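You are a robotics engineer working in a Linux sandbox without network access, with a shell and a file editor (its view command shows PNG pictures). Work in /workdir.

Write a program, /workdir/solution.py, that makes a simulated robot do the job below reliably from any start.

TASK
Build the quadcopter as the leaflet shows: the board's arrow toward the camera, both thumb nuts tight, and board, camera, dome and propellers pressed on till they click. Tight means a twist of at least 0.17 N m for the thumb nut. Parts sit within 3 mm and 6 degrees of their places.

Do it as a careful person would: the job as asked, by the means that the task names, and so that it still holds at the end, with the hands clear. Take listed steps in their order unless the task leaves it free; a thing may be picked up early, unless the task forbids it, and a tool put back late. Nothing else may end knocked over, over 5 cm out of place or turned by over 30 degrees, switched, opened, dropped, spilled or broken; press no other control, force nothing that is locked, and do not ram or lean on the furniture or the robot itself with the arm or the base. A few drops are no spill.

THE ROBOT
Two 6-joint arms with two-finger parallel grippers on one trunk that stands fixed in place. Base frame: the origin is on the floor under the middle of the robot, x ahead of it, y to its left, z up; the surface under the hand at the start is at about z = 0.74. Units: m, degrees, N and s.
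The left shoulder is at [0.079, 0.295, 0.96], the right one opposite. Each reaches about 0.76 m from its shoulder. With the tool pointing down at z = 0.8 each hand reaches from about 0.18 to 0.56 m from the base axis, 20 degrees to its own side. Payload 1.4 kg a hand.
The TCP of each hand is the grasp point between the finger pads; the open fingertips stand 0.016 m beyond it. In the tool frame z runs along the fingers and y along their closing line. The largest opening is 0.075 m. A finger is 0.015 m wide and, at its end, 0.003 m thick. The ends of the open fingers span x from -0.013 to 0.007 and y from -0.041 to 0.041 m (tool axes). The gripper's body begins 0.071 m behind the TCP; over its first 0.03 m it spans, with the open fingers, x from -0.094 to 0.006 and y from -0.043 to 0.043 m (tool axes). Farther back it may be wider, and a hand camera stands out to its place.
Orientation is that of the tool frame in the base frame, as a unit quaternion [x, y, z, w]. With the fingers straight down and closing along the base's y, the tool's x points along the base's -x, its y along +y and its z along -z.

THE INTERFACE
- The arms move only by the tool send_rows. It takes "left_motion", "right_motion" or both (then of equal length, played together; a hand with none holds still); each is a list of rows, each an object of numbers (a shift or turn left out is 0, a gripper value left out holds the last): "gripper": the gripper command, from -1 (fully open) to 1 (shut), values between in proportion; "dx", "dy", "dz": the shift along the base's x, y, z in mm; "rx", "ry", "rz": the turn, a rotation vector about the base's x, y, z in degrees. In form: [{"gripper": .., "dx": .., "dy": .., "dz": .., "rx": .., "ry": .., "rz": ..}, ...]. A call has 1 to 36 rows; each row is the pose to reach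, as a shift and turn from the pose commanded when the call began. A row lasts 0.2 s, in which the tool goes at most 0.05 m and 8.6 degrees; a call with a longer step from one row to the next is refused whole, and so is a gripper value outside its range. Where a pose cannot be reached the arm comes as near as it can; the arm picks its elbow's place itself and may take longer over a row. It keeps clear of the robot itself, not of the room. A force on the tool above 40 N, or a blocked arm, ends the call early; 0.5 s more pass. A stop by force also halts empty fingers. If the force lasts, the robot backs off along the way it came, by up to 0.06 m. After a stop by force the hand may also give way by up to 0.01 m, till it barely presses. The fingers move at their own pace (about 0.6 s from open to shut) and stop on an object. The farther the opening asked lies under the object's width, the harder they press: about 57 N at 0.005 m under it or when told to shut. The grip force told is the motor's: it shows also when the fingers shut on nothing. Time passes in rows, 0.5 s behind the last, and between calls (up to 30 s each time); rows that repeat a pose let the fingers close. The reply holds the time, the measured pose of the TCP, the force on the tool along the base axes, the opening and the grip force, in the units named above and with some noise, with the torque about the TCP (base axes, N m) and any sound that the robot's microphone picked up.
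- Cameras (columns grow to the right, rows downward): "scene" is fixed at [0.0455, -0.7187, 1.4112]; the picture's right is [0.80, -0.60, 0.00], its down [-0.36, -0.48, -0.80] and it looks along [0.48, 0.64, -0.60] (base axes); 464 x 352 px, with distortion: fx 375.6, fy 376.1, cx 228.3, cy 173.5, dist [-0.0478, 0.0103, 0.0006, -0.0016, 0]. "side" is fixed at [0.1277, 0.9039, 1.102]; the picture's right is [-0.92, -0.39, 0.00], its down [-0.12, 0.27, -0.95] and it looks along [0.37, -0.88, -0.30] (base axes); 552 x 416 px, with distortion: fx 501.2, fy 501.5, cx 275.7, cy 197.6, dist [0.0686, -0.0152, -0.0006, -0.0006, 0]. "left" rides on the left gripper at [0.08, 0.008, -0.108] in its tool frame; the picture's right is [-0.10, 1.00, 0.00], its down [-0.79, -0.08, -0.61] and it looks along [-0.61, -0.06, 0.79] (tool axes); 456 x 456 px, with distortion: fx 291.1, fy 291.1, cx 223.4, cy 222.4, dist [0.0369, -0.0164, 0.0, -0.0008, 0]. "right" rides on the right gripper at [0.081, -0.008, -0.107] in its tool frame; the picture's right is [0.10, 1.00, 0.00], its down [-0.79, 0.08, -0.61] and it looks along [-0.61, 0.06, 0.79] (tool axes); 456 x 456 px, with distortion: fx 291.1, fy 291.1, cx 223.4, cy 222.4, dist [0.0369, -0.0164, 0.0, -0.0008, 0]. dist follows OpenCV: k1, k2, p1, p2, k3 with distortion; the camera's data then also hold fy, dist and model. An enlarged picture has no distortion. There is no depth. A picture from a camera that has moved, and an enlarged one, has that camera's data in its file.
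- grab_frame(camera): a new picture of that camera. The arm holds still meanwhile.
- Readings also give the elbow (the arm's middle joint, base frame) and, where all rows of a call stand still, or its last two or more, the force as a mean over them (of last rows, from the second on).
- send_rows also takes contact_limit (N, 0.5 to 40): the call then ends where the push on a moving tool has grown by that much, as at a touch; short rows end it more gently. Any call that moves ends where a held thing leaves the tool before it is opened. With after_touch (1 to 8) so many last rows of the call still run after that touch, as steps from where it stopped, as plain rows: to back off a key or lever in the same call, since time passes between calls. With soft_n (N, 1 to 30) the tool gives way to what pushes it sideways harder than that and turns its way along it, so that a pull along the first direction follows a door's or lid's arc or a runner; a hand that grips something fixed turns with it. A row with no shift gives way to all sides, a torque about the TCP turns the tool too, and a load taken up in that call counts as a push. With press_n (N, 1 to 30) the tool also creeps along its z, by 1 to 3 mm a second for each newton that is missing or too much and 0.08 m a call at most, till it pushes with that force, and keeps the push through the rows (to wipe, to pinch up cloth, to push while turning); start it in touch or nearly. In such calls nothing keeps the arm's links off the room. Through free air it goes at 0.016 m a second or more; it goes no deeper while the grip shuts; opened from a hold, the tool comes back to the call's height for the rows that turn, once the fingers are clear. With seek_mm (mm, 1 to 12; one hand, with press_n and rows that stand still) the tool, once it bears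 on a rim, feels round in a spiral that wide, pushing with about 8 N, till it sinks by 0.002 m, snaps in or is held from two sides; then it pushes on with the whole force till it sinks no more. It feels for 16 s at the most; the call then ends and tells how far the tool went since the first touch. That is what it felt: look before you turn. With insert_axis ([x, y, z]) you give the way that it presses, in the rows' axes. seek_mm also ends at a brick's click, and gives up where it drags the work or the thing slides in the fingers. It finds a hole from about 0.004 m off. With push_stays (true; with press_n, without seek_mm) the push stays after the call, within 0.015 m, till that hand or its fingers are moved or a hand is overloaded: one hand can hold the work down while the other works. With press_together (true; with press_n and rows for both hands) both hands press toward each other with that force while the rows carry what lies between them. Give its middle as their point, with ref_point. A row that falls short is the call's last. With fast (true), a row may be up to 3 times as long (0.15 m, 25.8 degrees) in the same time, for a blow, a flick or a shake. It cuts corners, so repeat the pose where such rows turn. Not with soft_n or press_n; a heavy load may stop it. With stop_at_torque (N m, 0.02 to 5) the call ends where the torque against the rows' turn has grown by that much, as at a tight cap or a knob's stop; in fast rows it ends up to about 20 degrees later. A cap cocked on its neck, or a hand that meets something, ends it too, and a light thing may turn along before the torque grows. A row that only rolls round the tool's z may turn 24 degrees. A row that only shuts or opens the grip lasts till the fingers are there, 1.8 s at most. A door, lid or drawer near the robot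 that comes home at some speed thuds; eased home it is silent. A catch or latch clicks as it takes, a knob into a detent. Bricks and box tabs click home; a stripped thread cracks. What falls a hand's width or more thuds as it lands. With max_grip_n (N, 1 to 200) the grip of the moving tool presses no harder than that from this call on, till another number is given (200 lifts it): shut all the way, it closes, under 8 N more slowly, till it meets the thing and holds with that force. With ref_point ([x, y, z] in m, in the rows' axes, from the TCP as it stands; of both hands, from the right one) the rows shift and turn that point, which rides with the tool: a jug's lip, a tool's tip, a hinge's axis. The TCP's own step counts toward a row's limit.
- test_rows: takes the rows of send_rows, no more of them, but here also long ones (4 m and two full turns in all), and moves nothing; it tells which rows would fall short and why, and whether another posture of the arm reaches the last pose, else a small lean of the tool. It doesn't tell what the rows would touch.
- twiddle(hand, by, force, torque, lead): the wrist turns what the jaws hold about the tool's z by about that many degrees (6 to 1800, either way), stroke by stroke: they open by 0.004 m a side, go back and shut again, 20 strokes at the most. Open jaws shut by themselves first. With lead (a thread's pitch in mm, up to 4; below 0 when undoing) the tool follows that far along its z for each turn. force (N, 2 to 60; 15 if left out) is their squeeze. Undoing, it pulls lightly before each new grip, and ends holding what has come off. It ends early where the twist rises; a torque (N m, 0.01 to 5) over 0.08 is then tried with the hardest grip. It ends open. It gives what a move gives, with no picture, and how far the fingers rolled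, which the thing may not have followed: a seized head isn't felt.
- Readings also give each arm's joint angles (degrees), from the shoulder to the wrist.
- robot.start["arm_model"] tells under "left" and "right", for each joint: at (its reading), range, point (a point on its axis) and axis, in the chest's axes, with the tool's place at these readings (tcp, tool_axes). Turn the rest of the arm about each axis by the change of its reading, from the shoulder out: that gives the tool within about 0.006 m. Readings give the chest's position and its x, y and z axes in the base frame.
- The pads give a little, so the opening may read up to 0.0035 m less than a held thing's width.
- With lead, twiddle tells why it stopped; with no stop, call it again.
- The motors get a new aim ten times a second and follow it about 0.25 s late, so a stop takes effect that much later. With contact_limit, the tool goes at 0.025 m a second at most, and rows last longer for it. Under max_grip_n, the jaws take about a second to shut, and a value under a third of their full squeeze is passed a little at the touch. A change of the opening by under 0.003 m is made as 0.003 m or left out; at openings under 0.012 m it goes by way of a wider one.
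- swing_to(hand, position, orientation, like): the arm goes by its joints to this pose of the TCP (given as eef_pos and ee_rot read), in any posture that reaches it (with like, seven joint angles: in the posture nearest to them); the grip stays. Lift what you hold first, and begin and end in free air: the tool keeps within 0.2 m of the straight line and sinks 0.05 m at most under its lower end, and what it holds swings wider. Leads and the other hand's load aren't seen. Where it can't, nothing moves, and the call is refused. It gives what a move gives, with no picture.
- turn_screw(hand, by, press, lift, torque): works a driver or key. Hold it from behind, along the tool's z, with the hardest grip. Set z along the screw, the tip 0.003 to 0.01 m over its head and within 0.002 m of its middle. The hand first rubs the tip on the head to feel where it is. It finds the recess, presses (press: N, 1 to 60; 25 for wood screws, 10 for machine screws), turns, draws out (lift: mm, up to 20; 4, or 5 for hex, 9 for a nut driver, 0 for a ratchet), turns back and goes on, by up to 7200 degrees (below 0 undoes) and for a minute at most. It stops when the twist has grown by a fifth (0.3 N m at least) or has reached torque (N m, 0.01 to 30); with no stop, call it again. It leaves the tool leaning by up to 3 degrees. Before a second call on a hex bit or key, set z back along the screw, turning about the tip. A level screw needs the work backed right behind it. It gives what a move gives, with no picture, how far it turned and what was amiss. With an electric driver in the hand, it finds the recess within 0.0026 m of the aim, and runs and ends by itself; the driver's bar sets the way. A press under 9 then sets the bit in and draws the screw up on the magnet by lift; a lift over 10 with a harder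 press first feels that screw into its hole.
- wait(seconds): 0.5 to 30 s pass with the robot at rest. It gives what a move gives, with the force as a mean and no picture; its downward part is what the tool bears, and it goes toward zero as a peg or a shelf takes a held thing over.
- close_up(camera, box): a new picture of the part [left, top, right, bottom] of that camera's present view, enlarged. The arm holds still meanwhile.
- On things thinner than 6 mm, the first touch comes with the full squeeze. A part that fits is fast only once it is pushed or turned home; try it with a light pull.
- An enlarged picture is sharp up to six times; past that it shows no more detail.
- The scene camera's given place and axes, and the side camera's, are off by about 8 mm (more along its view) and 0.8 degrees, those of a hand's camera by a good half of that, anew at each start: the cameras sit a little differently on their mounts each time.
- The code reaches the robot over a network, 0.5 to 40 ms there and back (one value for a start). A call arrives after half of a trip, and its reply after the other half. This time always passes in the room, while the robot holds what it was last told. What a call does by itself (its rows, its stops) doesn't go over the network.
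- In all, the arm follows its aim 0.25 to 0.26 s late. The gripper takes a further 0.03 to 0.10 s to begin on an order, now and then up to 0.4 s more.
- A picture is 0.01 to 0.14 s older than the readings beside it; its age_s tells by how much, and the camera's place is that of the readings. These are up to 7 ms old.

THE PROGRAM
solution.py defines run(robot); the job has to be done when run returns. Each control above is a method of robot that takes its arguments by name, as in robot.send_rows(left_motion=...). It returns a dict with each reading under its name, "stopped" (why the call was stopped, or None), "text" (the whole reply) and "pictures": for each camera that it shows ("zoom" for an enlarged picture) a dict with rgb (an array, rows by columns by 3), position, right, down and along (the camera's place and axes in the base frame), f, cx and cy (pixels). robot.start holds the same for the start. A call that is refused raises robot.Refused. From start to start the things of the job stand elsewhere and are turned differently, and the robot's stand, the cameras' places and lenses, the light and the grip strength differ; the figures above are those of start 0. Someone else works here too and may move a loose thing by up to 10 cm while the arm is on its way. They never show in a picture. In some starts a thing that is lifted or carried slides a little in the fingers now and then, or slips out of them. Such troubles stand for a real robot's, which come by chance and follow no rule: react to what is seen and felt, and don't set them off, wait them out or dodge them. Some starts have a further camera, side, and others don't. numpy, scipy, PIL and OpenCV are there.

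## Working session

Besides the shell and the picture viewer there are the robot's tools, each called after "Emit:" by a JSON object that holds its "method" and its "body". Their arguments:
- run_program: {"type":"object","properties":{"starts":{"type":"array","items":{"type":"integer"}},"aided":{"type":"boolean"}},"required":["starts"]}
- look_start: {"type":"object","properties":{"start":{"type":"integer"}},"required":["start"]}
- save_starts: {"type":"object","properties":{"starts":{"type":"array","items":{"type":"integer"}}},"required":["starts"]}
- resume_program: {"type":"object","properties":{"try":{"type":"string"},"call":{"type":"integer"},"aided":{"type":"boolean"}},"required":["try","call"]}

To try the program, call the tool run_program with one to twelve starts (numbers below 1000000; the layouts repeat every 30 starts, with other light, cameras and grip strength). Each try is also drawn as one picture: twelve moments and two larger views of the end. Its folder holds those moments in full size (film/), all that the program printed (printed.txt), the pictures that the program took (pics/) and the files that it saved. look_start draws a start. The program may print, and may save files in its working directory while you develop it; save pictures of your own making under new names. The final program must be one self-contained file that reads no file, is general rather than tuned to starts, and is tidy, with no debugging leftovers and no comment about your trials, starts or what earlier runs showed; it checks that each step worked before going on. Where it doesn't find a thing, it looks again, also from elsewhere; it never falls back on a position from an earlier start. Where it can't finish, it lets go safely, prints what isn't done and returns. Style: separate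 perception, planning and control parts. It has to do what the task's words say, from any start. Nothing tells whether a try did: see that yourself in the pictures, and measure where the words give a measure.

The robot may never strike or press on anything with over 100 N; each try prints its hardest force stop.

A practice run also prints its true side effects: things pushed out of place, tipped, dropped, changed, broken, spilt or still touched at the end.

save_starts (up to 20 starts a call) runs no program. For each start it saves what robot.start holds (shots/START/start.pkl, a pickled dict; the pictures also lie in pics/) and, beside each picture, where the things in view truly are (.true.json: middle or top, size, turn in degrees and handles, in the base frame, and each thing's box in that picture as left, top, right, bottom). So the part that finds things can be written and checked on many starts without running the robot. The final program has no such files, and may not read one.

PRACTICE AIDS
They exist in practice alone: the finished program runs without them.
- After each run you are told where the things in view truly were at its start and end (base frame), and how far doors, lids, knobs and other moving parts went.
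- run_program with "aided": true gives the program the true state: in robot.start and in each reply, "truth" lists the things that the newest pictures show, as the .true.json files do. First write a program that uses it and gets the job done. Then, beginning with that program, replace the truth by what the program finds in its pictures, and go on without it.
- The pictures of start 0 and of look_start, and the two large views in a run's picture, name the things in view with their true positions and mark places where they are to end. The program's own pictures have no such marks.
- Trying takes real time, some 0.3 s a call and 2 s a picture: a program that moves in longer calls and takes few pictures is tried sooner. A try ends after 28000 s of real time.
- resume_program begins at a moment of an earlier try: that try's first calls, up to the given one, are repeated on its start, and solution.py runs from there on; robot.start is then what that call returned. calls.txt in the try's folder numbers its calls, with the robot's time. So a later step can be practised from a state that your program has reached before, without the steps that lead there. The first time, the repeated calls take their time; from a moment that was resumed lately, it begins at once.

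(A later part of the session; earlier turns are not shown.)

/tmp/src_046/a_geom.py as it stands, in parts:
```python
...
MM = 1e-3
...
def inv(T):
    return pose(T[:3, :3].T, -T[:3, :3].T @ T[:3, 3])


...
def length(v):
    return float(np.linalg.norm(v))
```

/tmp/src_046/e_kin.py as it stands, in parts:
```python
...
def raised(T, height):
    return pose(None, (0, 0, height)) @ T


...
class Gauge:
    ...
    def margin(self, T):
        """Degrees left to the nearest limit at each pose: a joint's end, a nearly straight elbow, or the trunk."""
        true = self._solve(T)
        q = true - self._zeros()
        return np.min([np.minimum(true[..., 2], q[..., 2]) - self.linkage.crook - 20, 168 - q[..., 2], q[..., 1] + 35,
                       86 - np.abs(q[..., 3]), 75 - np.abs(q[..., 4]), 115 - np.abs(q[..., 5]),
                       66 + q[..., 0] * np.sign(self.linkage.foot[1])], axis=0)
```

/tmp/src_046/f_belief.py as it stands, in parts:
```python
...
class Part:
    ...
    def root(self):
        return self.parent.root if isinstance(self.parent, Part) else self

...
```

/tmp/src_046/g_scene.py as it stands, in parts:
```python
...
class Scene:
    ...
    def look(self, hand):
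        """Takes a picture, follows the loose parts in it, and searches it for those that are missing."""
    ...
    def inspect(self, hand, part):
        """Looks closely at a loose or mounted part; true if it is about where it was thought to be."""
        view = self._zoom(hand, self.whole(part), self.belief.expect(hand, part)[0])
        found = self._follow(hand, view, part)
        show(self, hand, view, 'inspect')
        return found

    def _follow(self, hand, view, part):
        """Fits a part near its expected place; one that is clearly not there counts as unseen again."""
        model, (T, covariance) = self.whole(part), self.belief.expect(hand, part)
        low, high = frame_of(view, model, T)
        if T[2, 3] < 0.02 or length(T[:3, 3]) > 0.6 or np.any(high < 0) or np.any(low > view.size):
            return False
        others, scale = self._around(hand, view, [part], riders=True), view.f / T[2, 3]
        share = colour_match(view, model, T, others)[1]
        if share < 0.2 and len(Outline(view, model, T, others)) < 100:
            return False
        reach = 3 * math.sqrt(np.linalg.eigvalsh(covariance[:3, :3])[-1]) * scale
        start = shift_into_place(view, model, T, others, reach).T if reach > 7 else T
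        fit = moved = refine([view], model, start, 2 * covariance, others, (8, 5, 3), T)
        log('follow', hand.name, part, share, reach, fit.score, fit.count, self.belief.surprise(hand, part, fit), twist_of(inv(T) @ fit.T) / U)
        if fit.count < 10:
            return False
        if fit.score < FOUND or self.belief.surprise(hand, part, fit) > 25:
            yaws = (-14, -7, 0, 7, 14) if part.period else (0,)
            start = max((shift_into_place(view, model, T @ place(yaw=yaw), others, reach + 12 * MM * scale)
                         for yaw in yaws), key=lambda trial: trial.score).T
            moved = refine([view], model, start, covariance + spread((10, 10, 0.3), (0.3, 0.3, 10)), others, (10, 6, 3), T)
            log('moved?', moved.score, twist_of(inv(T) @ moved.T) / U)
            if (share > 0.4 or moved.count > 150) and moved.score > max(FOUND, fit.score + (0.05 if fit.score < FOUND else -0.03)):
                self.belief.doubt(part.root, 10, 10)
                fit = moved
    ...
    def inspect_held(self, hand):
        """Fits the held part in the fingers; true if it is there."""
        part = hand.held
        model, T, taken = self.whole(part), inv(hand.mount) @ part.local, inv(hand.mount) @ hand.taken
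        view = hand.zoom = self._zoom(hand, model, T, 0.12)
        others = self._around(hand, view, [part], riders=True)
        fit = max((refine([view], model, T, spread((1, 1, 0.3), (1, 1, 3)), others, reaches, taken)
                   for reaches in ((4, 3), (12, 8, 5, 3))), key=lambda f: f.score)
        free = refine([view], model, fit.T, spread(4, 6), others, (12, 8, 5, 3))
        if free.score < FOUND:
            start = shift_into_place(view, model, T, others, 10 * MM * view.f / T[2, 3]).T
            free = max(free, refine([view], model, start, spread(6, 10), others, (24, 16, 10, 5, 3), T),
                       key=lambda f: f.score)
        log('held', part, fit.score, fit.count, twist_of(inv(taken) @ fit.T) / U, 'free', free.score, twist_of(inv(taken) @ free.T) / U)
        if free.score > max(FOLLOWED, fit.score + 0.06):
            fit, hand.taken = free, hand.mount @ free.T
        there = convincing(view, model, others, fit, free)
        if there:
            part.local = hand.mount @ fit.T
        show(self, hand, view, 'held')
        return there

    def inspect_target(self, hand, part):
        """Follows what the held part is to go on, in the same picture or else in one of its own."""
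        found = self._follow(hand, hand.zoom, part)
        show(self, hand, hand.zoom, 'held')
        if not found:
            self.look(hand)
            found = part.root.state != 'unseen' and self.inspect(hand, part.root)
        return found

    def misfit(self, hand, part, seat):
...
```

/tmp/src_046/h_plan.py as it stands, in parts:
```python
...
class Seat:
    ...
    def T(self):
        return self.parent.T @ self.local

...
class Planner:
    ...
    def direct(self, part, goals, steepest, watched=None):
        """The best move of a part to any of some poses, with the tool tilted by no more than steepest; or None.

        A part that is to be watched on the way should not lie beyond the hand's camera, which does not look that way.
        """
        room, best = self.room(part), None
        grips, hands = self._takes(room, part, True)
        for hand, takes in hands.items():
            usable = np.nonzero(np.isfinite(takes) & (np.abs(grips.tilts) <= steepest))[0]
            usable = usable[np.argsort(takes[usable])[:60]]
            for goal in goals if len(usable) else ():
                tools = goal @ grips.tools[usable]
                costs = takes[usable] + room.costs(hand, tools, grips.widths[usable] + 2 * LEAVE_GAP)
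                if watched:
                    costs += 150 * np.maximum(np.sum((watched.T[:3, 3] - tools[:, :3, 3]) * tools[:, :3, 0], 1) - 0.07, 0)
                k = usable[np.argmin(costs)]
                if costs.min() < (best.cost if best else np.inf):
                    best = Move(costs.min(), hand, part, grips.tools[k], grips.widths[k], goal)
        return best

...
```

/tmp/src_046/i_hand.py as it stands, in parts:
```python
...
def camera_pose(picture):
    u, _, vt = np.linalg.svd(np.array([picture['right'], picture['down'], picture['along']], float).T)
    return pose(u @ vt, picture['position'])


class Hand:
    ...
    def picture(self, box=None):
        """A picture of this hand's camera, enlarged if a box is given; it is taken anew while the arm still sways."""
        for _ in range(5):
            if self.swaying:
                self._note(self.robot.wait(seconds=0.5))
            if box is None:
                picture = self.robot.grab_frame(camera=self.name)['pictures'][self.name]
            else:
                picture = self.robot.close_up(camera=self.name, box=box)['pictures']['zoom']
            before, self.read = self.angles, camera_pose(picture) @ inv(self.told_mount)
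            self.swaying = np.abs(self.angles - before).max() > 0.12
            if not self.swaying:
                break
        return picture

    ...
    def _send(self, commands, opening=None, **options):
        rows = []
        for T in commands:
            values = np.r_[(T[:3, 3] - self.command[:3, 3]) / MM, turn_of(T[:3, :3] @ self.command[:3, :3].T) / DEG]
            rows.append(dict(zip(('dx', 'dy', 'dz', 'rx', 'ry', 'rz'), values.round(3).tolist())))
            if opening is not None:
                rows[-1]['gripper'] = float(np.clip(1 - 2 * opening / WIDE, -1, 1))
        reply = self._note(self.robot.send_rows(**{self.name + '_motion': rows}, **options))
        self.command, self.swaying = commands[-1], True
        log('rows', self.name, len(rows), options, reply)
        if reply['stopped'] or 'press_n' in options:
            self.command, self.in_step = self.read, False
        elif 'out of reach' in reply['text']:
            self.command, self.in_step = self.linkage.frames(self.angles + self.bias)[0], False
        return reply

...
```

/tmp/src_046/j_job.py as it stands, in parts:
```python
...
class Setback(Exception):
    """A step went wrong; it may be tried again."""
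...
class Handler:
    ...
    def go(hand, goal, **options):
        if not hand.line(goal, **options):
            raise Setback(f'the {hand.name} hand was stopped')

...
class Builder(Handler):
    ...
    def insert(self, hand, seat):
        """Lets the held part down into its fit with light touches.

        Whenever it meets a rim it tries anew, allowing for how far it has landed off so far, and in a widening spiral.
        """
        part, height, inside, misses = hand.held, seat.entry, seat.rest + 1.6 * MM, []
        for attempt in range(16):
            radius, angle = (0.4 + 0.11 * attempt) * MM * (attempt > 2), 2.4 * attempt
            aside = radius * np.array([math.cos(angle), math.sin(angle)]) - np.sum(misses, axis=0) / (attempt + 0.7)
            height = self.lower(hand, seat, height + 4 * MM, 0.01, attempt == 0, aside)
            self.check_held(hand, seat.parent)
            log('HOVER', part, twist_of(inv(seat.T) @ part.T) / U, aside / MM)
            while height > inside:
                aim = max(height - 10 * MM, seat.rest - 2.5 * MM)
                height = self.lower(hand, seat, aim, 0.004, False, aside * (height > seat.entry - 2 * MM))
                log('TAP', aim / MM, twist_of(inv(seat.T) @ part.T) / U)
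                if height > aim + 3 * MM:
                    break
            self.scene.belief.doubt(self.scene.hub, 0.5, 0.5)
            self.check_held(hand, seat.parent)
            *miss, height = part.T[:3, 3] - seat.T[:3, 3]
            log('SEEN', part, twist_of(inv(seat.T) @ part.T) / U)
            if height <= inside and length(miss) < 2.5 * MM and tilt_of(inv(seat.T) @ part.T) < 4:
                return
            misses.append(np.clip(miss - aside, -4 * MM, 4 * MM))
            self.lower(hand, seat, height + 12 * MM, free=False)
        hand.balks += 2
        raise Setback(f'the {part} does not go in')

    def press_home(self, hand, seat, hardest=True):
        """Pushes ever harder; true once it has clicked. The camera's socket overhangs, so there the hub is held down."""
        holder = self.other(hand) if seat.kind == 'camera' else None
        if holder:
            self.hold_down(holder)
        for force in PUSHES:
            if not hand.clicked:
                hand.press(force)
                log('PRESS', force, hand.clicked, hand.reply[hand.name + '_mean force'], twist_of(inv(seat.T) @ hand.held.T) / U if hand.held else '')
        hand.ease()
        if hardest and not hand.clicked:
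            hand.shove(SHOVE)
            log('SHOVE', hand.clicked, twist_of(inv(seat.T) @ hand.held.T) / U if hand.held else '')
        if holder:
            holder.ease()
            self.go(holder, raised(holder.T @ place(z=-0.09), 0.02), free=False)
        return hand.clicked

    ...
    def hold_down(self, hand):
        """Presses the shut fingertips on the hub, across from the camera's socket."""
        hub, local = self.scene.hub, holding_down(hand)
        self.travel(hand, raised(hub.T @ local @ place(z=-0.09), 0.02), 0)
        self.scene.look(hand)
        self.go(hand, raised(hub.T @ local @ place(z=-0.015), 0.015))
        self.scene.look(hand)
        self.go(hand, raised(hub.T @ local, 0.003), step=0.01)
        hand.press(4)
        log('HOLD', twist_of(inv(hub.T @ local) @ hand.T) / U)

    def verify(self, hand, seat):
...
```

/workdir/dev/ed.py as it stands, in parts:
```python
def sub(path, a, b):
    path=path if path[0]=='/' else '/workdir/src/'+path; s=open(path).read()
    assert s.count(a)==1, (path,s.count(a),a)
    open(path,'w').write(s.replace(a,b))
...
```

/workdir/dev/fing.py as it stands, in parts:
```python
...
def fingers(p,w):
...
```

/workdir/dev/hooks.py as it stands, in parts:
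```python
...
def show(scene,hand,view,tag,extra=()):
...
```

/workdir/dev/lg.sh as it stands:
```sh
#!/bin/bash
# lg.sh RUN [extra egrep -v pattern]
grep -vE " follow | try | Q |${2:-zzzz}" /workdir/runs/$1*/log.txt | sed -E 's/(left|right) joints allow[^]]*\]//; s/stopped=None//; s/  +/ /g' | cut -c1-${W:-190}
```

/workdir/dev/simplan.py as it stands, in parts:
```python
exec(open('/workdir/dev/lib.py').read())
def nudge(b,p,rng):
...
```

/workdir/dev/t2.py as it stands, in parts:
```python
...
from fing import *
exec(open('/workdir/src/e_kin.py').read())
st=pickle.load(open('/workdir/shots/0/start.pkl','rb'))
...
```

View /workdir/v/a.png

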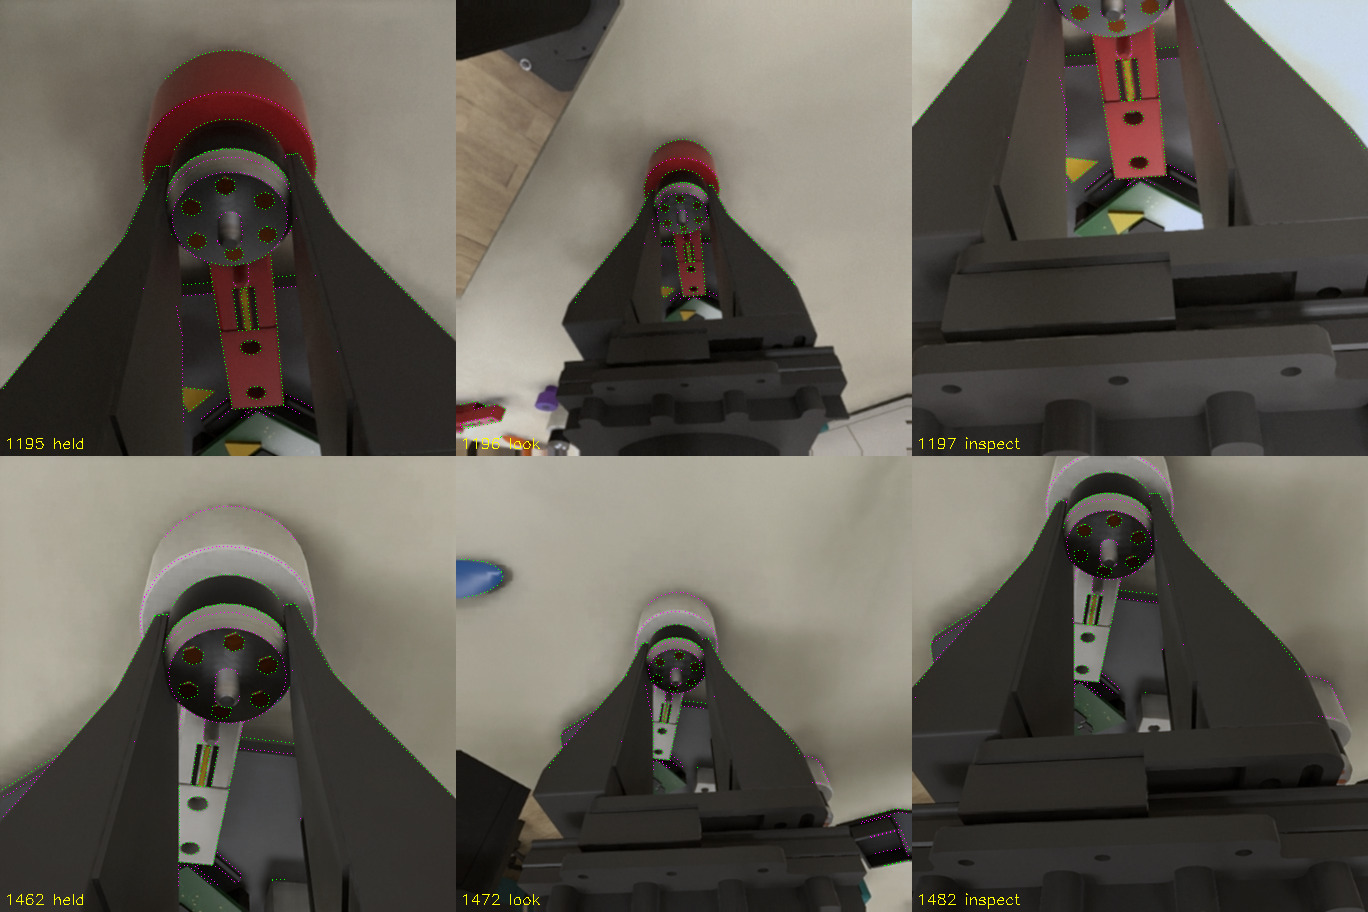

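```bash
cd /workdir; grep -v follow runs/046_start175/log.txt | awk '$1>=560 && $1<=676' | grep -E "MOVE|rows|Q |HOLD|SEEN" | tail -22 | cut -c1-400; grep -h "meet the robot" runs/04[456]*/log.txt | cut -c1-260 | head -20; grep -c "meet the robot" runs/04[456]*/log.txt | grep -v ":0"; grep -h HOLD runs/04[56]*/log.txt | grep -v HOLDER | cut -c1-80
```

```text
582 377s rows left 22 {} stopped=None  left joints allow a turn about the tool's z of=[100.0, -140.0] F [0.6, -1.4, -0.4] M [0.03, -0.02, 0.05] w 0.03
583 378s rows left 4 {} stopped=None  left joints allow a turn about the tool's z of=[80.0, -160.0] F [1.6, -2.3, 0.1] M [0.04, 0.04, 0.08] w 0.03
583 378s Q left True True True -54.962 51.263 63.886 77.068 -4.720 36.749 -54.792 50.793 64.581 76.636 -4.640 36.922 -1.000 1.000 -1.000 1.000 -1.000 1.000 -0.023 -0.023 -0.126 0.004 0.005 -0.047 0.053 0.357 0.260 0.199 0.122 0.184
614 395s rows left 3 {} stopped=None  left joints allow a turn about the tool's z of=[80.0, -160.0] F [0.5, 1.2, 1.8] M [0.05, 0.05, -0.06] w 0.03
614 395s Q left True True True -55.116 54.837 69.092 68.139 -4.821 36.287 -55.106 54.945 69.354 67.686 -4.913 36.417 -1.000 1.000 1.000 -1.000 -1.000 -1.000 -0.049 0.037 -0.186 0.064 -0.007 -0.073 0.070 0.397 0.300 0.239 0.130 0.167
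635 406s rows left 2 {} stopped=None  left joints allow a turn about the tool's z of=[80.0, -160.0] F [4.4, -6.6, -1.4] M [-0.01, 0.09, -0.02] w 0.03
635 406s Q left True True True -55.083 56.396 69.952 65.712 -4.725 36.299 -55.164 56.801 69.791 65.704 -4.602 36.215 0.749 1.000 1.000 -1.000 0.723 -0.020 -0.050 0.021 -0.226 0.124 0.007 -0.093 0.071 0.386 0.274 0.199 0.121 0.180
646 412s rows left 2 {} stopped=None  left joints allow a turn about the tool's z of=[80.0, -160.0] F [-1.3, 1.2, 2.7] M [-0.11, -0.06, -0.05] w 0.03
646 412s Q left False True True -55.130 57.533 70.095 64.507 -4.772 36.276 -55.010 56.899 69.773 65.618 -4.618 36.205 0.796 1.000 1.000 -1.000 -1.000 1.000 -0.038 -0.039 -0.201 0.125 -0.011 -0.080 0.077 0.346 0.290 0.198 0.112 0.180
656 418s SEEN red camera [-0.06  0.53  2.66 -0.31  0.24 -0.66]
657 420s rows right 11 {} stopped=None  right joints allow a turn about the tool's z of=[120.0, -100.0] F [-3.6, -0.4, 1.4] M [-0.1, 0.02, 0.05] w 0.00
657 420s Q right True True False 10.603 44.868 80.609 50.338 -49.173 3.166 10.928 44.267 81.087 50.164 -48.808 3.634 1.000 1.000 -1.000 -1.000 -1.000 1.000 -0.031 0.132 -0.169 0.079 -0.014 -0.031 0.155 0.341 0.230 0.153 0.081 0.232
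660 423s rows right 4 {} stopped=None  right hand out of reach, approached as far as the arm can=row 2 (row 2: the arm would meet the other arm; short by 0.008 m and 0.0 degrees) right joints allow a turn about the tool's z of=[0.0, -80.0] F [1.2, -1.4, 0.4] M [0.09, 0.0, 0.04] w 0.00
660 423s Q right True False False 17.694 52.375 86.985 28.715 -48.534 13.575 13.789 46.803 84.994 40.767 -48.920 7.962 1.000 1.000 1.000 -1.000 1.000 1.000 -0.080 0.192 -0.229 0.105 -0.068 -0.091 0.122 0.381 0.270 0.136 0.118 0.192
671 429s rows right 9 {} stopped=None  right hand out of reach, approached as far as the arm can=row 1 (row 1: the arm would meet the other arm; short by 0.013 m and 1.0 degrees) right joints allow a turn about the tool's z of=[0.0, -80.0] F [-0.6, -0.7, 1.1] M [0.07, -0.01, 0.02] w 0.00
671 429s Q right True False False 19.170 55.364 87.162 24.093 -48.347 15.590 13.814 46.806 84.990 40.740 -48.917 8.000 1.000 1.000 0.440 -1.000 1.000 1.000 -0.080 0.192 -0.229 0.105 -0.068 -0.091 0.122 0.381 0.270 0.136 0.118 0.192
672 432s rows right 12 {'press_n': 4, 'insert_axis': [0, 0, -1], 'push_stays': True} stopped=None  right joints allow a turn about the tool's z of=[10.0, -90.0] F [-1.8, -0.6, 0.9] M [0.04, 0.01, -0.01] w 0.00
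672 432s HOLD [  2.16  -2.19 -54.64   0.02   0.23   0.37]
673 434s rows left 12 {'press_n': 15, 'insert_axis': [0, 0, -1], 'push_stays': True} stopped=None  left joints allow a turn about the tool's z of=[80.0, -40.0] F [-3.3, 0.2, 14.7] M [-0.2, -0.15, -0.04] w 0.03
674 436s rows left 12 {'press_n': 23, 'insert_axis': [0, 0, -1], 'push_stays': True} stopped=None  left hand out of reach, approached as far as the arm can=row 6 (row 6: the arm would meet the robot's body; short by 0.0 m and 0.0 degrees) left joints allow a turn about the tool's z of=[80.0, -30.0] F [-5.0, 1.8, 20.2] M [-0.24, -0.23, -0.04] w 0.03
675 437s rows left 12 {'press_n': 30, 'insert_axis': [0, 0, -1], 'push_stays': True} stopped=None  left hand out of reach, approached as far as the arm can=row 1 (row 1: the arm would meet the robot's body; short by 0.0 m and 0.0 degrees) left joints allow a turn about the tool's z of=[80.0, -30.0] F [-5.0, 1.1, 20.5] M [-0.29, -0.28, -0.06] w 0.03
676 440s rows left 12 {'press_n': 1, 'insert_axis': [0, 0, -1], 'push_stays': True} stopped=None  left joints allow a turn about the tool's z of=[80.0, -160.0] F [0.2, -3.1, 7.8] M [-0.01, -0.12, 0.0] w 0.03
754 861s rows left 2 {} stopped=None  left hand out of reach, approached as far as the arm can=row 2 (row 2: the arm would meet the robot's body; short by 0.005 m and 0.0 degrees) left joints allow a turn about the tool's z of=[20.0, 0.0] F [0.3, 0.6, 0.3] M [
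756 862s rows left 3 {} stopped=None  left hand out of reach, approached as far as the arm can=row 1 (row 1: the arm would meet the robot's body; short by 0.008 m and 1.0 degrees) left joints allow a turn about the tool's z of=[20.0, 0.0] F [0.4, -0.1, 0.7] M 
761 866s rows left 3 {} stopped=None  left hand out of reach, approached as far as the arm can=row 2 (row 2: the arm would meet the robot's body; short by 0.005 m and 0.0 degrees) left joints allow a turn about the tool's z of=[20.0, 0.0] F [-0.1, -0.9, 0.7] M
766 870s rows left 3 {} stopped=None  left hand out of reach, approached as far as the arm can=row 3 (row 3: the arm would meet the robot's body; short by 0.005 m and 0.0 degrees) left joints allow a turn about the tool's z of=[20.0, 0.0] F [-0.4, 0.0, -0.2] M
771 873s rows left 3 {} stopped=None  left hand out of reach, approached as far as the arm can=row 3 (row 3: the arm would meet the robot's body; short by 0.005 m and 0.0 degrees) left joints allow a turn about the tool's z of=[20.0, 0.0] F [-0.3, -0.4, -0.2] 
772 874s rows left 3 {} stopped=None  left hand out of reach, approached as far as the arm can=row 1 (row 1: the arm would meet the robot's body; short by 0.007 m and 0.0 degrees) left joints allow a turn about the tool's z of=[20.0, 0.0] F [-1.1, 0.3, 1.1] M 
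775 876s rows left 1 {} stopped=None  left hand out of reach, approached as far as the arm can=row 1 (row 1: the arm would meet the robot's body; short by 0.004 m and 0.0 degrees) left joints allow a turn about the tool's z of=[20.0, -220.0] F [0.8, -1.6, 1.1]
777 877s rows left 3 {} stopped=None  left hand out of reach, approached as far as the arm can=row 1 (row 1: the arm would meet the robot's body; short by 0.006 m and 0.0 degrees) left joints allow a turn about the tool's z of=[20.0, 0.0] F [-0.2, 0.8, 0.6] M 
782 881s rows left 3 {} stopped=None  left hand out of reach, approached as far as the arm can=row 1 (row 1: the arm would meet the robot's body; short by 0.004 m and 0.0 degrees) left joints allow a turn about the tool's z of=[20.0, 0.0] F [0.2, 2.2, 0.1] M [
785 883s rows left 1 {} stopped=None  left hand out of reach, approached as far as the arm can=row 1 (row 1: the arm would meet the robot's body; short by 0.007 m and 0.0 degrees) left joints allow a turn about the tool's z of=[20.0, 0.0] F [-2.1, 4.8, 0.9] M 
787 884s rows left 3 {} stopped=None  left hand out of reach, approached as far as the arm can=row 1 (row 1: the arm would meet the robot's body; short by 0.006 m and 0.0 degrees) left joints allow a turn about the tool's z of=[20.0, 0.0] F [1.0, 0.0, 0.8] M [
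792 887s rows left 3 {} stopped=None  left hand out of reach, approached as far as the arm can=row 1 (row 1: the arm would meet the robot's body; short by 0.005 m and 0.0 degrees) left joints allow a turn about the tool's z of=[20.0, -220.0] F [0.1, 2.6, -0.8]
797 891s rows left 3 {} stopped=None  left hand out of reach, approached as far as the arm can=row 3 (row 3: the arm would meet the robot's body; short by 0.006 m and 0.0 degrees) left joints allow a turn about the tool's z of=[20.0, 0.0] F [-0.3, 0.7, 0.6] M 
802 894s rows left 3 {} stopped=None  left hand out of reach, approached as far as the arm can=row 1 (row 1: the arm would meet the robot's body; short by 0.009 m and 1.0 degrees) left joints allow a turn about the tool's z of=[20.0, -220.0] F [1.3, -2.2, -0.1
807 897s rows left 3 {} stopped=None  left hand out of reach, approached as far as the arm can=row 2 (row 2: the arm would meet the robot's body; short by 0.003 m and 0.0 degrees) left joints allow a turn about the tool's z of=[20.0, 0.0] F [-0.5, 0.4, 0.0] M 
812 901s rows left 3 {} stopped=None  left hand out of reach, approached as far as the arm can=row 3 (row 3: the arm would meet the robot's body; short by 0.005 m and 0.0 degrees) left joints allow a turn about the tool's z of=[20.0, 0.0] F [-0.7, 1.6, 1.6] M 
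813 902s rows left 3 {} stopped=None  left hand out of reach, approached as far as the arm can=row 1 (row 1: the arm would meet the robot's body; short by 0.007 m and 0.0 degrees) left joints allow a turn about the tool's z of=[20.0, 0.0] F [-0.6, 1.4, 0.1] M 
816 904s rows left 1 {} stopped=None  left hand out of reach, approached as far as the arm can=row 1 (row 1: the arm would meet the robot's body; short by 0.005 m and 0.0 degrees) left joints allow a turn about the tool's z of=[20.0, 0.0] F [-3.0, 7.7, 1.4] M 
818 905s rows left 3 {} stopped=None  left hand out of reach, approached as far as the arm can=row 1 (row 1: the arm would meet the robot's body; short by 0.008 m and 1.0 degrees) left joints allow a turn about the tool's z of=[20.0, 0.0] F [-0.6, 2.4, 0.1] M 
823 908s rows left 3 {} stopped=None  left hand out of reach, approached as far as the arm can=row 1 (row 1: the arm would meet the robot's body; short by 0.005 m and 0.0 degrees) left joints allow a turn about the tool's z of=[20.0, 0.0] F [-0.2, 1.3, 0.6] M 
runs/044_start150/log.txt:20
runs/046_start175/log.txt:2
193 176s HOLD [-3.54 -2.95  1.98  1.96 -0.38 -0.02]
208 201s HOLD [-1.81 -3.16  2.96  2.16  0.07 -0.12]
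251 218s HOLD [-4.31  2.1   2.24 -2.36 -0.29 -0.17]
150 135s HOLD [-3.71 -2.87  3.09  2.01 -0.27 -0.14]
171 173s HOLD [-3.97 -2.99  1.5   2.   -0.14  0.02]
176 180s HOLD [-3.44  3.5   3.13 -2.24 -0.03 -0.35]
189 172s HOLD [-1.69 -2.7   3.07  2.16 -0.23 -0.05]
176 165s HOLD [-3.68 -3.23  2.94  2.15 -0.15  0.47]
179 166s HOLD [-0.8   2.47  2.99 -2.   -0.06  0.37]
126 117s HOLD [-3.2   3.01  3.31 -2.   -0.04 -0.3 ]
146 136s HOLD [-0.96  1.38  3.17 -2.05  0.25  0.27]
240 223s HOLD [-5.18  2.52  2.53 -1.63 -0.48 -0.05]
933 592s HOLD [-2.31 -2.84  3.49  2.28 -0.01  0.22]
832 546s HOLD [-1.76 -2.65  3.31  2.16 -0.11 -0.26]
641 413s HOLD [-3.39  3.29  4.13 -2.07 -0.08 -0.32]
911 616s HOLD [-2.79  2.79  3.66 -2.03 -0.17  0.01]
790 505s HOLD [-5.16 -4.02  3.18  2.21 -0.47  0.74]
337 237s HOLD [-0.61  3.35  2.89 -2.09  0.14  0.25]
521 341s HOLD [-2.74  2.73  3.13 -2.19  0.03 -0.12]
746 473s HOLD [-1.71 -2.77  2.57  1.89 -0.08 -0.06]
672 432s HOLD [  2.16  -2.19 -54.64   0.02   0.23   0.37]
983 655s HOLD [-2.33  3.06  2.54 -2.25 -0.11  0.18]
744 508s HOLD [-3.69 -3.41  2.8   1.72 -0.03  0.24]
850 557s HOLD [-4.89  2.28  2.89 -1.89 -0.67 -0.46]
```

```bash
cd /workdir; for d in runs/0[0-3]*_start* runs/04[0-2]*; do ls -t $d/snap_*.pkl 2>/dev/null | xargs -r rm -f; done; df -h /workdir | tail -1; W=200 dev/lg.sh 046_start177 "zzzz" | awk '$1>=1579 && $1<=1640' | head -14;  ls runs/046_start177 | grep -E "^o1(59|6[0-4])" | tr '\n' ' '; ls runs/046_start177/snap* | tr '\n' ' ' | sed 's/runs.046_start177.//g'; ls runs/045_start203/snap* | tr '\n' ' ' | sed 's/runs.045_start203.//g'
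```

```text
/dev/vda        252G   30G   53G  36% /
1579 1034s misfit red arm 0.82 500.20 [ 0.04 -0.09 0.24 0.12 0.19 0.12]
1579 1034s SNAP 1579
1579 1034s MOVE white arm right 1.29 tilt 0.00 [ 37.56 -29.54] [43.41 -8.48] -45.17 seat
1580 1035s rows right 1 {} F [0.9, 0.5, -2.7] M [0.05, -0.05, 0.0] w 0.04
1581 1038s rows right 11 {} F [-1.2, -0.5, -1.4] M [-0.02, -0.05, 0.03] w 0.04
1602 1049s rows right 1 {} F [0.6, -0.2, 2.0] M [-0.01, 0.07, 0.06] w 0.04
1613 1056s rows right 3 {} F [-0.2, 0.9, 1.4] M [0.04, 0.05, 0.0] w 0.04
1613 1056s take error [-0.77 1.2 -0.9 -0.27 -0.11 -0.03]
1614 1056s rows right 1 {} F [-0.4, -0.2, 1.3] M [0.05, 0.0, 0.02] w 0.03
1614 1056s gripped white arm 26.50 27.90
1615 1058s rows right 3 {} stopped=stopped in row 3 (right hand): the held thing left the tool; the commanded pose is now the measured one stopped in row 3 (right hand)=the held thing left the tool; t
1615 1058s SETBACK the right hand was stopped
1617 1061s rows right 12 {} F [-4.0, -0.2, -2.6] M [0.0, -0.08, -0.04] w 0.07
1619 1062s moved? 0.58 [-0.47 7.8 -0.38 -0.22 -0.08 4.51]
o1591_look.jpg o1601_inspect.jpg o1612_inspect.jpg o1620_confirm.jpg o1620_look.jpg o1631_look.jpg o1635_confirm.jpg o1635_look.jpg o1647_look.jpg snap_1010.pkl snap_1148.pkl snap_1400.pkl snap_1491.pkl snap_1579.pkl snap_1950.pkl snap_233.pkl snap_294.pkl snap_361.pkl snap_393.pkl snap_454.pkl snap_520.pkl snap_604.pkl snap_670.pkl snap_744.pkl snap_804.pkl snap_887.pkl snap_103.pkl snap_126.pkl snap_145.pkl snap_165.pkl snap_184.pkl snap_204.pkl snap_249.pkl snap_261.pkl snap_299.pkl snap_318.pkl snap_353.pkl snap_378.pkl snap_397.pkl snap_484.pkl snap_514.pkl snap_60.pkl snap_79.pkl 
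```

```bash
cd /workdir; d=runs/046_start177; e=runs/045_start203; python3 dev/tile.py v/a.png 3 1 $d/o1612_inspect.jpg $d/o1620_look.jpg $d/o1631_look.jpg $e/o0403_inspect.jpg $e/o0409_look.jpg $e/o0413_look.jpg; cat dev/tile.py
```

```text
import sys, cv2, numpy as np
def tile(ims, cols, scale=1):
    ims=[cv2.resize(i,None,fx=scale,fy=scale,interpolation=cv2.INTER_CUBIC if scale>1 else cv2.INTER_AREA) for i in ims]
    h=max(i.shape[0] for i in ims); w=max(i.shape[1] for i in ims)
    rows=(len(ims)+cols-1)//cols
    out=np.zeros((rows*h,cols*w,3),np.uint8)
    for k,i in enumerate(ims):
        out[k//cols*h:k//cols*h+i.shape[0], k%cols*w:k%cols*w+i.shape[1]]=i
    return out
if __name__=='__main__':
    out,cols,scale=sys.argv[1],int(sys.argv[2]),float(sys.argv[3])
    cv2.imwrite(out,tile([cv2.imread(f) for f in sys.argv[4:]],cols,scale))
```

View /workdir/v/a.png

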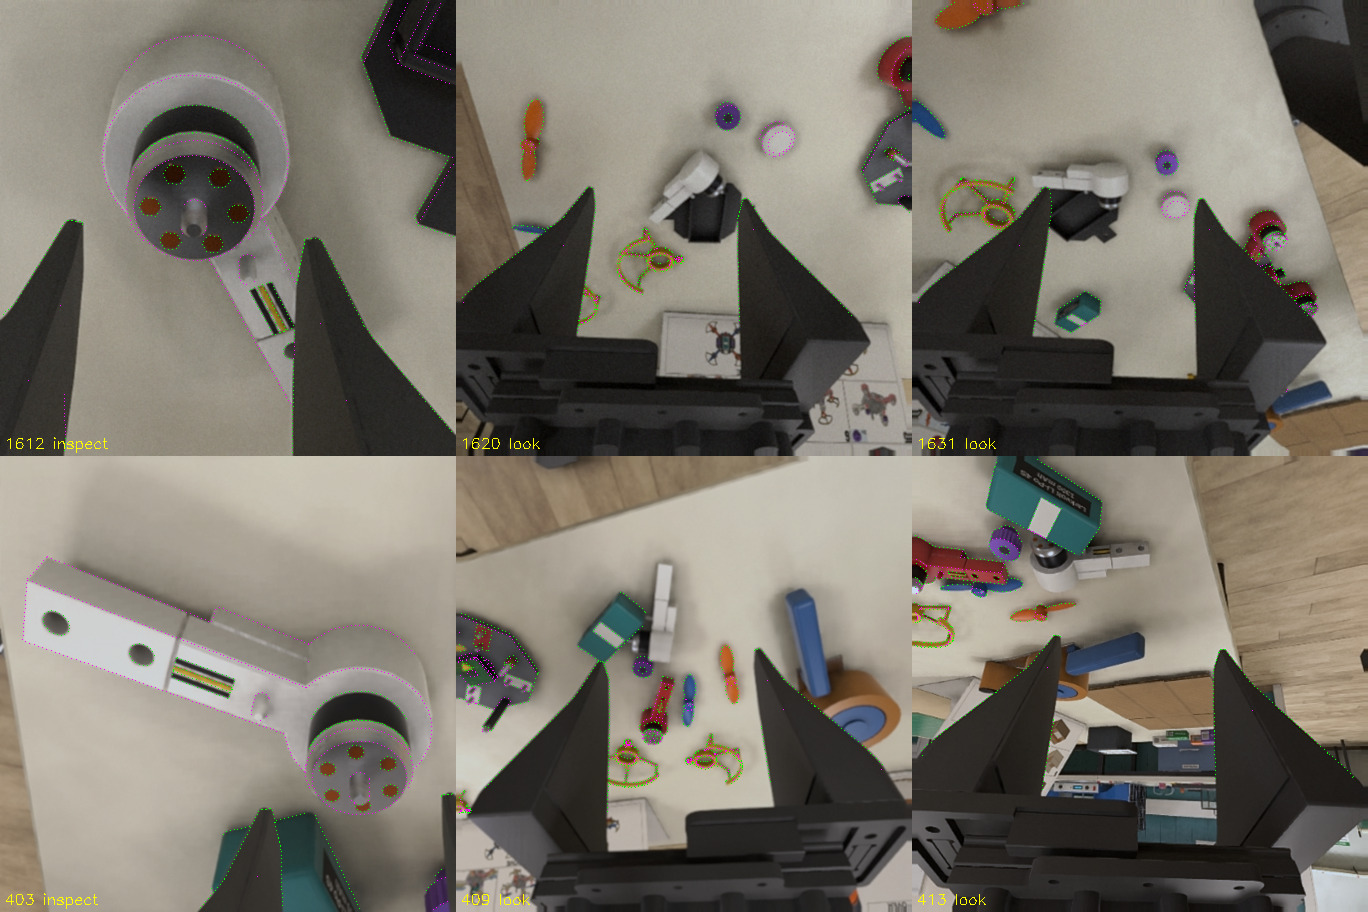

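```bash
cd /workdir; export OMP_NUM_THREADS=1 OPENBLAS_NUM_THREADS=1; python3 - <<'E'
import sys; sys.path.insert(0,'/workdir/dev')
from ed import *
sub('i_hand.py',"""            before, self.read = self.angles, camera_pose(picture) @ inv(self.told_mount)
            self.swaying = np.abs(self.angles - before).max() > 0.12
""","""            before, self.read = self.read, camera_pose(picture) @ inv(self.told_mount)
            self.swaying = length((self.read - before)[:3, 3]) > 0.8 * MM
""")
sub('i_hand.py',"""        self.command, self.swaying = commands[-1], True
""","""        self.command, self.swaying = commands[-1], length((commands[-1] - self.command)[:3, 3]) > 0.04
""")
sub('j_job.py',"hand.reply[hand.name + '_mean force']","hand.reply[hand.name + '_force']")
sub('e_kin.py',"66 + q[..., 0] * np.sign(self.linkage.foot[1])]","33 + q[..., 0] * np.sign(self.linkage.foot[1]) / 2]")
sub('j_job.py',"""        self.go(hand, raised(hub.T @ local, 0.003), step=0.01)
""","""        self.go(hand, raised(hub.T @ local, 0.003), step=0.01)
        if length((hand.T - hub.T @ local)[:3, 3]) > 0.012:
            raise Setback('the hub cannot be held down')
""")
sub('h_plan.py','''        A part that is to be watched on the way should not lie beyond the hand's camera, which does not look that way.
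''','''        A part that is to be watched on the way should lie neither beyond the hand's camera nor behind the fingers.
''')
sub('h_plan.py',"""                    costs += 150 * np.maximum(np.sum((watched.T[:3, 3] - tools[:, :3, 3]) * tools[:, :3, 0], 1) - 0.07, 0)
""","""                    ahead = np.sum((watched.T[:3, 3] - tools[:, :3, 3]) * tools[:, :3, 0], axis=1)
                    costs += np.maximum(np.where(ahead > 0, 150, 30) * (np.abs(ahead) - 0.07), 0)
""")
# tri-state follow
sub('g_scene.py','''        """Fits a part near its expected place; one that is clearly not there counts as unseen again."""''',
'''        """Fits a part near its expected place, and tells whether it is there; None if too little of that is in view.

        A part that is clearly not there counts as unseen again.
        """''')
sub('g_scene.py',"""np.any(low > view.size):
            return False
""","""np.any(low > view.size):
            return None
""")
sub('g_scene.py',"""others)) < 100:
            return False
""","""others)) < 100:
            return None
""")
sub('g_scene.py',"""        if fit.count < 10:
            return False
""","""        if fit.count < 10:
            return None
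""")
sub('g_scene.py','''        """Follows what the held part is to go on, in the same picture or else in one of its own."""''',
'''        """Follows what the held part is to go on, in the same picture or else in its own; false if it is missed."""''')
sub('g_scene.py',"""            found = part.root.state != 'unseen' and self.inspect(hand, part.root)
        return found
""","""            found = part.root.state != 'unseen' and self.inspect(hand, part.root) is not False
        return found
""")
E
for s in 170 166 165; do grep -E "SETBACK|MOVE" runs/046_start$s/log.txt | grep -B1 SETBACK | cut -c1-140; done; grep -E "SEEN teal|HOVER teal" runs/046_start170/log.txt | cut -c1-110 | awk 'NR%2==0'
```

```text
1654 1209s MOVE purple nut left 1.44 tilt 0.00 [30.45 15.1 ] [35.93 -9.37] 148.05 seat
1688 1233s SETBACK the purple nut is not where it was
--
3368 2431s MOVE teal battery left 0.83 tilt 8.00 [51.07 16.14] [36.13 -4.11] 85.88 seat
3704 2635s SETBACK the teal battery does not go in
668 438s MOVE green board left 7.31 tilt 48.00 [65.7  10.81] [53. 42.] 180.00 aside
751 492s SETBACK the green board is not held as it should be
--
3559 2481s MOVE teal battery left 0.10 tilt 0.00 [32.8  22.62] [36.14  4.22] 87.77 seat
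3580 2498s SETBACK the left hand was stopped
3602 2510s MOVE teal battery left 2.60 tilt 0.00 [33.11 19.53] [36.17  4.28] 88.00 seat
3637 2531s SETBACK the left hand was stopped
488 312s MOVE grey hub right 1.22 tilt 0.00 [53.15 -5.51] [36.5  4. ] -90.00 aside
523 336s SETBACK the right hand was stopped
--
641 420s MOVE teal battery left 4.36 tilt 16.00 [51.74  7.05] [41. 22.] 120.00 aside
666 440s SETBACK the teal battery is not where it was
3479 2497s SEEN teal battery [ 0.74  0.49 12.92  0.18 -0.2   0.13]
3494 2506s SEEN teal battery [-0.64 -0.99 12.87 -0.25  0.15  0.04]
3507 2514s SEEN teal battery [ 0.96  1.09 13.24  0.27 -0.12 -0.  ]
3522 2524s SEEN teal battery [ 0.83  0.97 13.1   0.25  0.02 -0.11]
3544 2537s SEEN teal battery [-0.16 -0.17  1.95  0.41 -0.1  -0.07]
3559 2546s SEEN teal battery [-0.07  0.18  1.73  0.35 -0.06 -0.07]
3574 2555s SEEN teal battery [ 0.04 -0.28  1.6   0.23  0.01  0.04]
3589 2564s SEEN teal battery [-0.3  -0.05  1.75  0.17  0.05  0.03]
3600 2571s SEEN teal battery [ 0.39  0.79  1.77  0.23 -0.05  0.02]
3615 2580s SEEN teal battery [ 0.66  1.05  1.73  0.35 -0.12 -0.  ]
3638 2594s SEEN teal battery [-0.38 -0.2   1.91  0.09  0.07 -0.04]
3653 2603s SEEN teal battery [ 0.68  1.02  1.68  0.14 -0.   -0.06]
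3660 2608s SEEN teal battery [ 0.43  0.85  1.83  0.34 -0.01  0.1 ]
3675 2617s SEEN teal battery [-0.67 -0.22  2.08  0.05  0.21 -0.11]
3690 2626s SEEN teal battery [ 0.54  0.94  1.7   0.43 -0.14 -0.05]
3703 2634s SEEN teal battery [ 0.05  0.31  1.79 -0.01  0.28  0.06]
3819 2706s SEEN teal battery [ 0.6   0.98  0.47  0.18 -0.18 -0.06]
```

```bash
cd /workdir; W=170 dev/lg.sh 046_start170 "zzzz" | awk '$1>=3545 && $1<=3576' | grep -v "^.*Q " | head -14;  W=190 dev/lg.sh 046_start166 "zzzz" | awk '$1>=700 && $1<=765' | head -16; d=runs/046_start166; e=runs/046_start170; python3 dev/tile.py v/a.png 4 .75 $(ls $d/o07[0-5]*held.jpg | tail -3) $e/o3574_held.jpg
```

```text
3545 2538s rows left 1 {} F [2.9, -3.5, -5.6] M [-0.09, -0.03, -0.03] w 0.04
3546 2538s rows left 1 {} F [-1.9, 1.2, -1.1] M [0.03, 0.05, 0.03] w 0.04
3548 2540s held teal battery 0.85 252.00 [ 0.01 0.83 0.39 0.27 0.02 -0.03] free 0.85 [ 0.05 0.92 0.48 0.3 -0.02 -0.02]
3548 2540s HOVER teal battery [-0.43 -0.32 5.24 0.27 -0.1 -0.2 ] [ 1.08 -1.05]
3549 2541s rows left 2 {} F [0.6, -1.0, 1.3] M [0.03, 0.04, -0.03] w 0.04
3549 2541s TAP -2.50 [-0.08 0.41 1.42 0.29 -0.24 -0.1 ]
3559 2546s held teal battery 0.84 247.00 [ 0. 0.79 0.36 0.27 0.05 -0.01] free 0.84 [ 0.04 0.9 0.45 0.29 -0.01 0. ]
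3559 2546s SEEN teal battery [-0.07 0.18 1.73 0.35 -0.06 -0.07]
3560 2547s rows left 1 {} F [7.8, -7.8, -3.2] M [-0.04, 0.05, -0.08] w 0.04
3561 2548s rows left 1 {} F [6.1, -6.3, -1.7] M [0.02, 0.04, -0.04] w 0.04
3571 2553s held teal battery 0.85 247.00 [ 0.02 0.83 0.37 0.31 -0.01 -0.04] free 0.84 [ 0.08 0.94 0.48 0.33 -0.11 -0.02]
3571 2553s HOVER teal battery [ 0.37 0.08 3.97 0.38 -0.06 0.02] [0.15 0.41]
3572 2554s rows left 2 {} F [3.0, -2.6, 2.2] M [0.01, 0.03, 0.0] w 0.04
3572 2554s TAP -2.50 [-0.34 -0.11 1.52 0.23 -0.04 -0.07]
706 465s rows left 2 {} F [0.8, -0.8, 0.4] M [-0.01, 0.08, -0.02] w 0.05
706 465s take error [-2.49 -0.85 -0.73 0.23 -0.32 -0.11]
707 465s rows left 1 {} F [-1.3, 0.4, 0.7] M [-0.01, 0.0, -0.03] w 0.05
707 465s take error [ 1.14 -1.43 0.46 0.24 -0.33 -0.11]
708 466s rows left 1 {} F [-3.0, 1.2, 1.8] M [-0.02, 0.02, 0.01] w 0.04
708 466s gripped green board 35.00 36.00
709 468s rows left 3 {} F [-1.9, 1.4, -2.2] M [-0.01, -0.07, -0.01] w 0.04
719 472s held green board 0.85 107.40 [-1.12 0.13 0.26 0.39 0.37 -0.11] free 0.85 [-1.32 0.1 0.33 0.37 0.72 0.07]
720 475s rows left 10 {} F [-3.2, -2.5, -0.4] M [0.03, -0.07, 0.12] w 0.04
740 485s held green board 0.91 109.40 [-1.25 0.15 0.33 0.29 0.67 -0.23] free 0.90 [-1.41 0.17 0.43 0.34 1.1 -0.28]
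741 487s rows left 3 {} F [0.6, 0.1, 1.6] M [-0.01, 0.07, -0.03] w 0.04
751 492s held green board 0.00 0.00 [-1.25 0.15 0.33 0.29 0.67 -0.23] free 0.00 [-1.25 0.15 0.33 0.29 0.67 -0.23]
751 492s SETBACK the green board is not held as it should be
752 493s rows left 3 {} F [-0.3, -1.0, -1.5] M [0.03, -0.09, 0.01] w 0.04
752 493s MOVE green board left 1.33 tilt 47.90 [52.56 41.77] [37. 42.] 120.00 aside
753 496s rows left 12 {} F [-2.5, -3.4, -0.7] M [0.04, 0.06, 0.01] w 0.04
```

View /workdir/v/a.png

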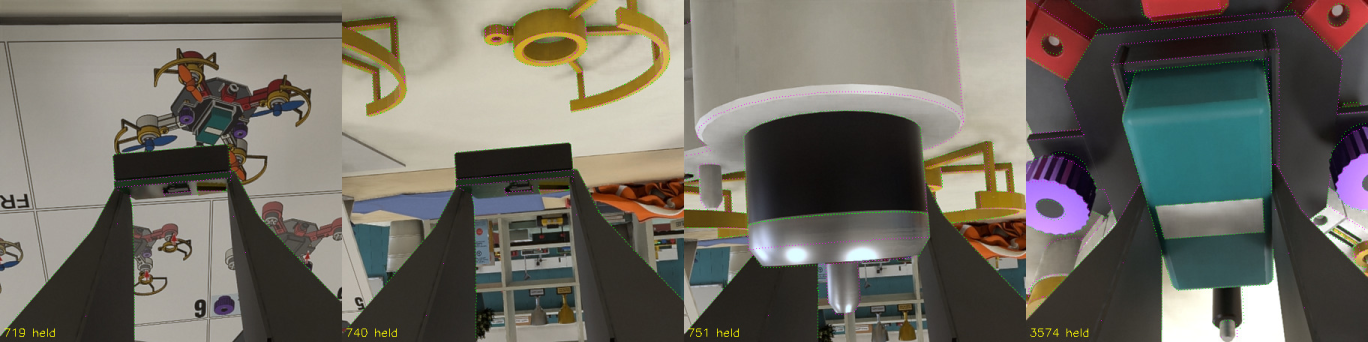

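```bash
cd /workdir; export OMP_NUM_THREADS=1 OPENBLAS_NUM_THREADS=1; python3 - <<'E'
import sys; sys.path.insert(0,'/workdir/dev')
from ed import *
sub('g_scene.py','''        """Fits the held part in the fingers; true if it is there."""''','''        """Fits the held part in the fingers; false if it should show there and does not."""''')
sub('g_scene.py',"""        show(self, hand, view, 'held')
        return there
""","""        show(self, hand, view, 'held')
        return there or fit.count < 10
""")
sub('j_job.py',"if height <= inside and length(miss)","if height <= inside + (seat.entry - inside) / 6 and length(miss)")
E
rm -rf /tmp/src_046b; cp -r src /tmp/src_046b
cat > /tmp/f1.py <<'E'
exec(open('/workdir/dev/lib.py').read())
for run,snap,lo,hi in (('046_start177',1579,1616,1720),('045_start203',397,407,484)):
    calls={int(l.split()[0]):l.split()[-1] for l in open(f'runs/{run}/calls.txt') if l.split()[0].isdigit()}
    print(run,[os.path.basename(f)[1:5] for f in sorted(glob.glob(f'runs/{run}/o*look.jpg')) if lo<=int(os.path.basename(f)[1:5])<=hi])
    print([ (c,calls[c][0]) for c in range(lo,lo+24)])
E
python3 /tmp/f1.py; grep -E " try " runs/046_start177/log.txt | awk '$1>1615 && $1<1660' | cut -c1-150 | head -20
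```

```text
046_start177 ['1620', '1631', '1635', '1647', '1658', '1669', '1672', '1675', '1686', '1697', '1700', '1703', '1714', '1717', '1720']
[(1616, 's'), (1617, 's'), (1618, 'w'), (1619, 'g'), (1620, 'c'), (1621, 's'), (1622, 'w'), (1623, 'g'), (1624, 'w'), (1625, 'g'), (1626, 'w'), (1627, 'g'), (1628, 'w'), (1629, 'g'), (1630, 'w'), (1631, 'g'), (1632, 's'), (1633, 'w'), (1634, 'g'), (1635, 'c'), (1636, 's'), (1637, 's'), (1638, 'w'), (1639, 'g')]
045_start203 ['0409', '0413', '0416', '0418', '0420', '0422', '0424', '0426', '0428', '0430', '0432', '0434', '0437', '0439', '0441', '0443', '0445', '0447', '0449', '0451', '0460', '0464', '0483']
[(407, 's'), (408, 's'), (409, 'g'), (410, 's'), (411, 's'), (412, 'g'), (413, 'g'), (414, 's'), (415, 's'), (416, 'g'), (417, 's'), (418, 'g'), (419, 's'), (420, 'g'), (421, 's'), (422, 'g'), (423, 's'), (424, 'g'), (425, 's'), (426, 'g'), (427, 's'), (428, 'g'), (429, 's'), (430, 'g')]
1619 1062s try right black plate [ 45.78 -24.    73.97] 93.90 0.41 0.57 122.00 0.80 0.94
1620 1062s try right white arm [63.7   2.59 73.98] -105.96 0.29 0.36 39.60 0.82 0.54
1631 1070s try right black plate [ 45.8  -24.08  74.  ] 94.50 0.34 0.49 138.00 0.71 0.91
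1631 1070s try right white arm [ 41.1  -28.89  74.  ] -177.32 0.28 0.29 99.00 0.77 0.85
1634 1075s try right black plate [ 45.81 -24.01  73.99] 93.82 0.48 0.67 162.20 0.86 1.00
1658 1092s try left white arm [86.41  4.27 74.01] 40.42 0.29 0.35 61.60 0.81 1.00
1658 1092s try left white arm [ 88.75 -10.83  74.02] -163.78 0.31 0.43 41.40 0.74 1.00
```

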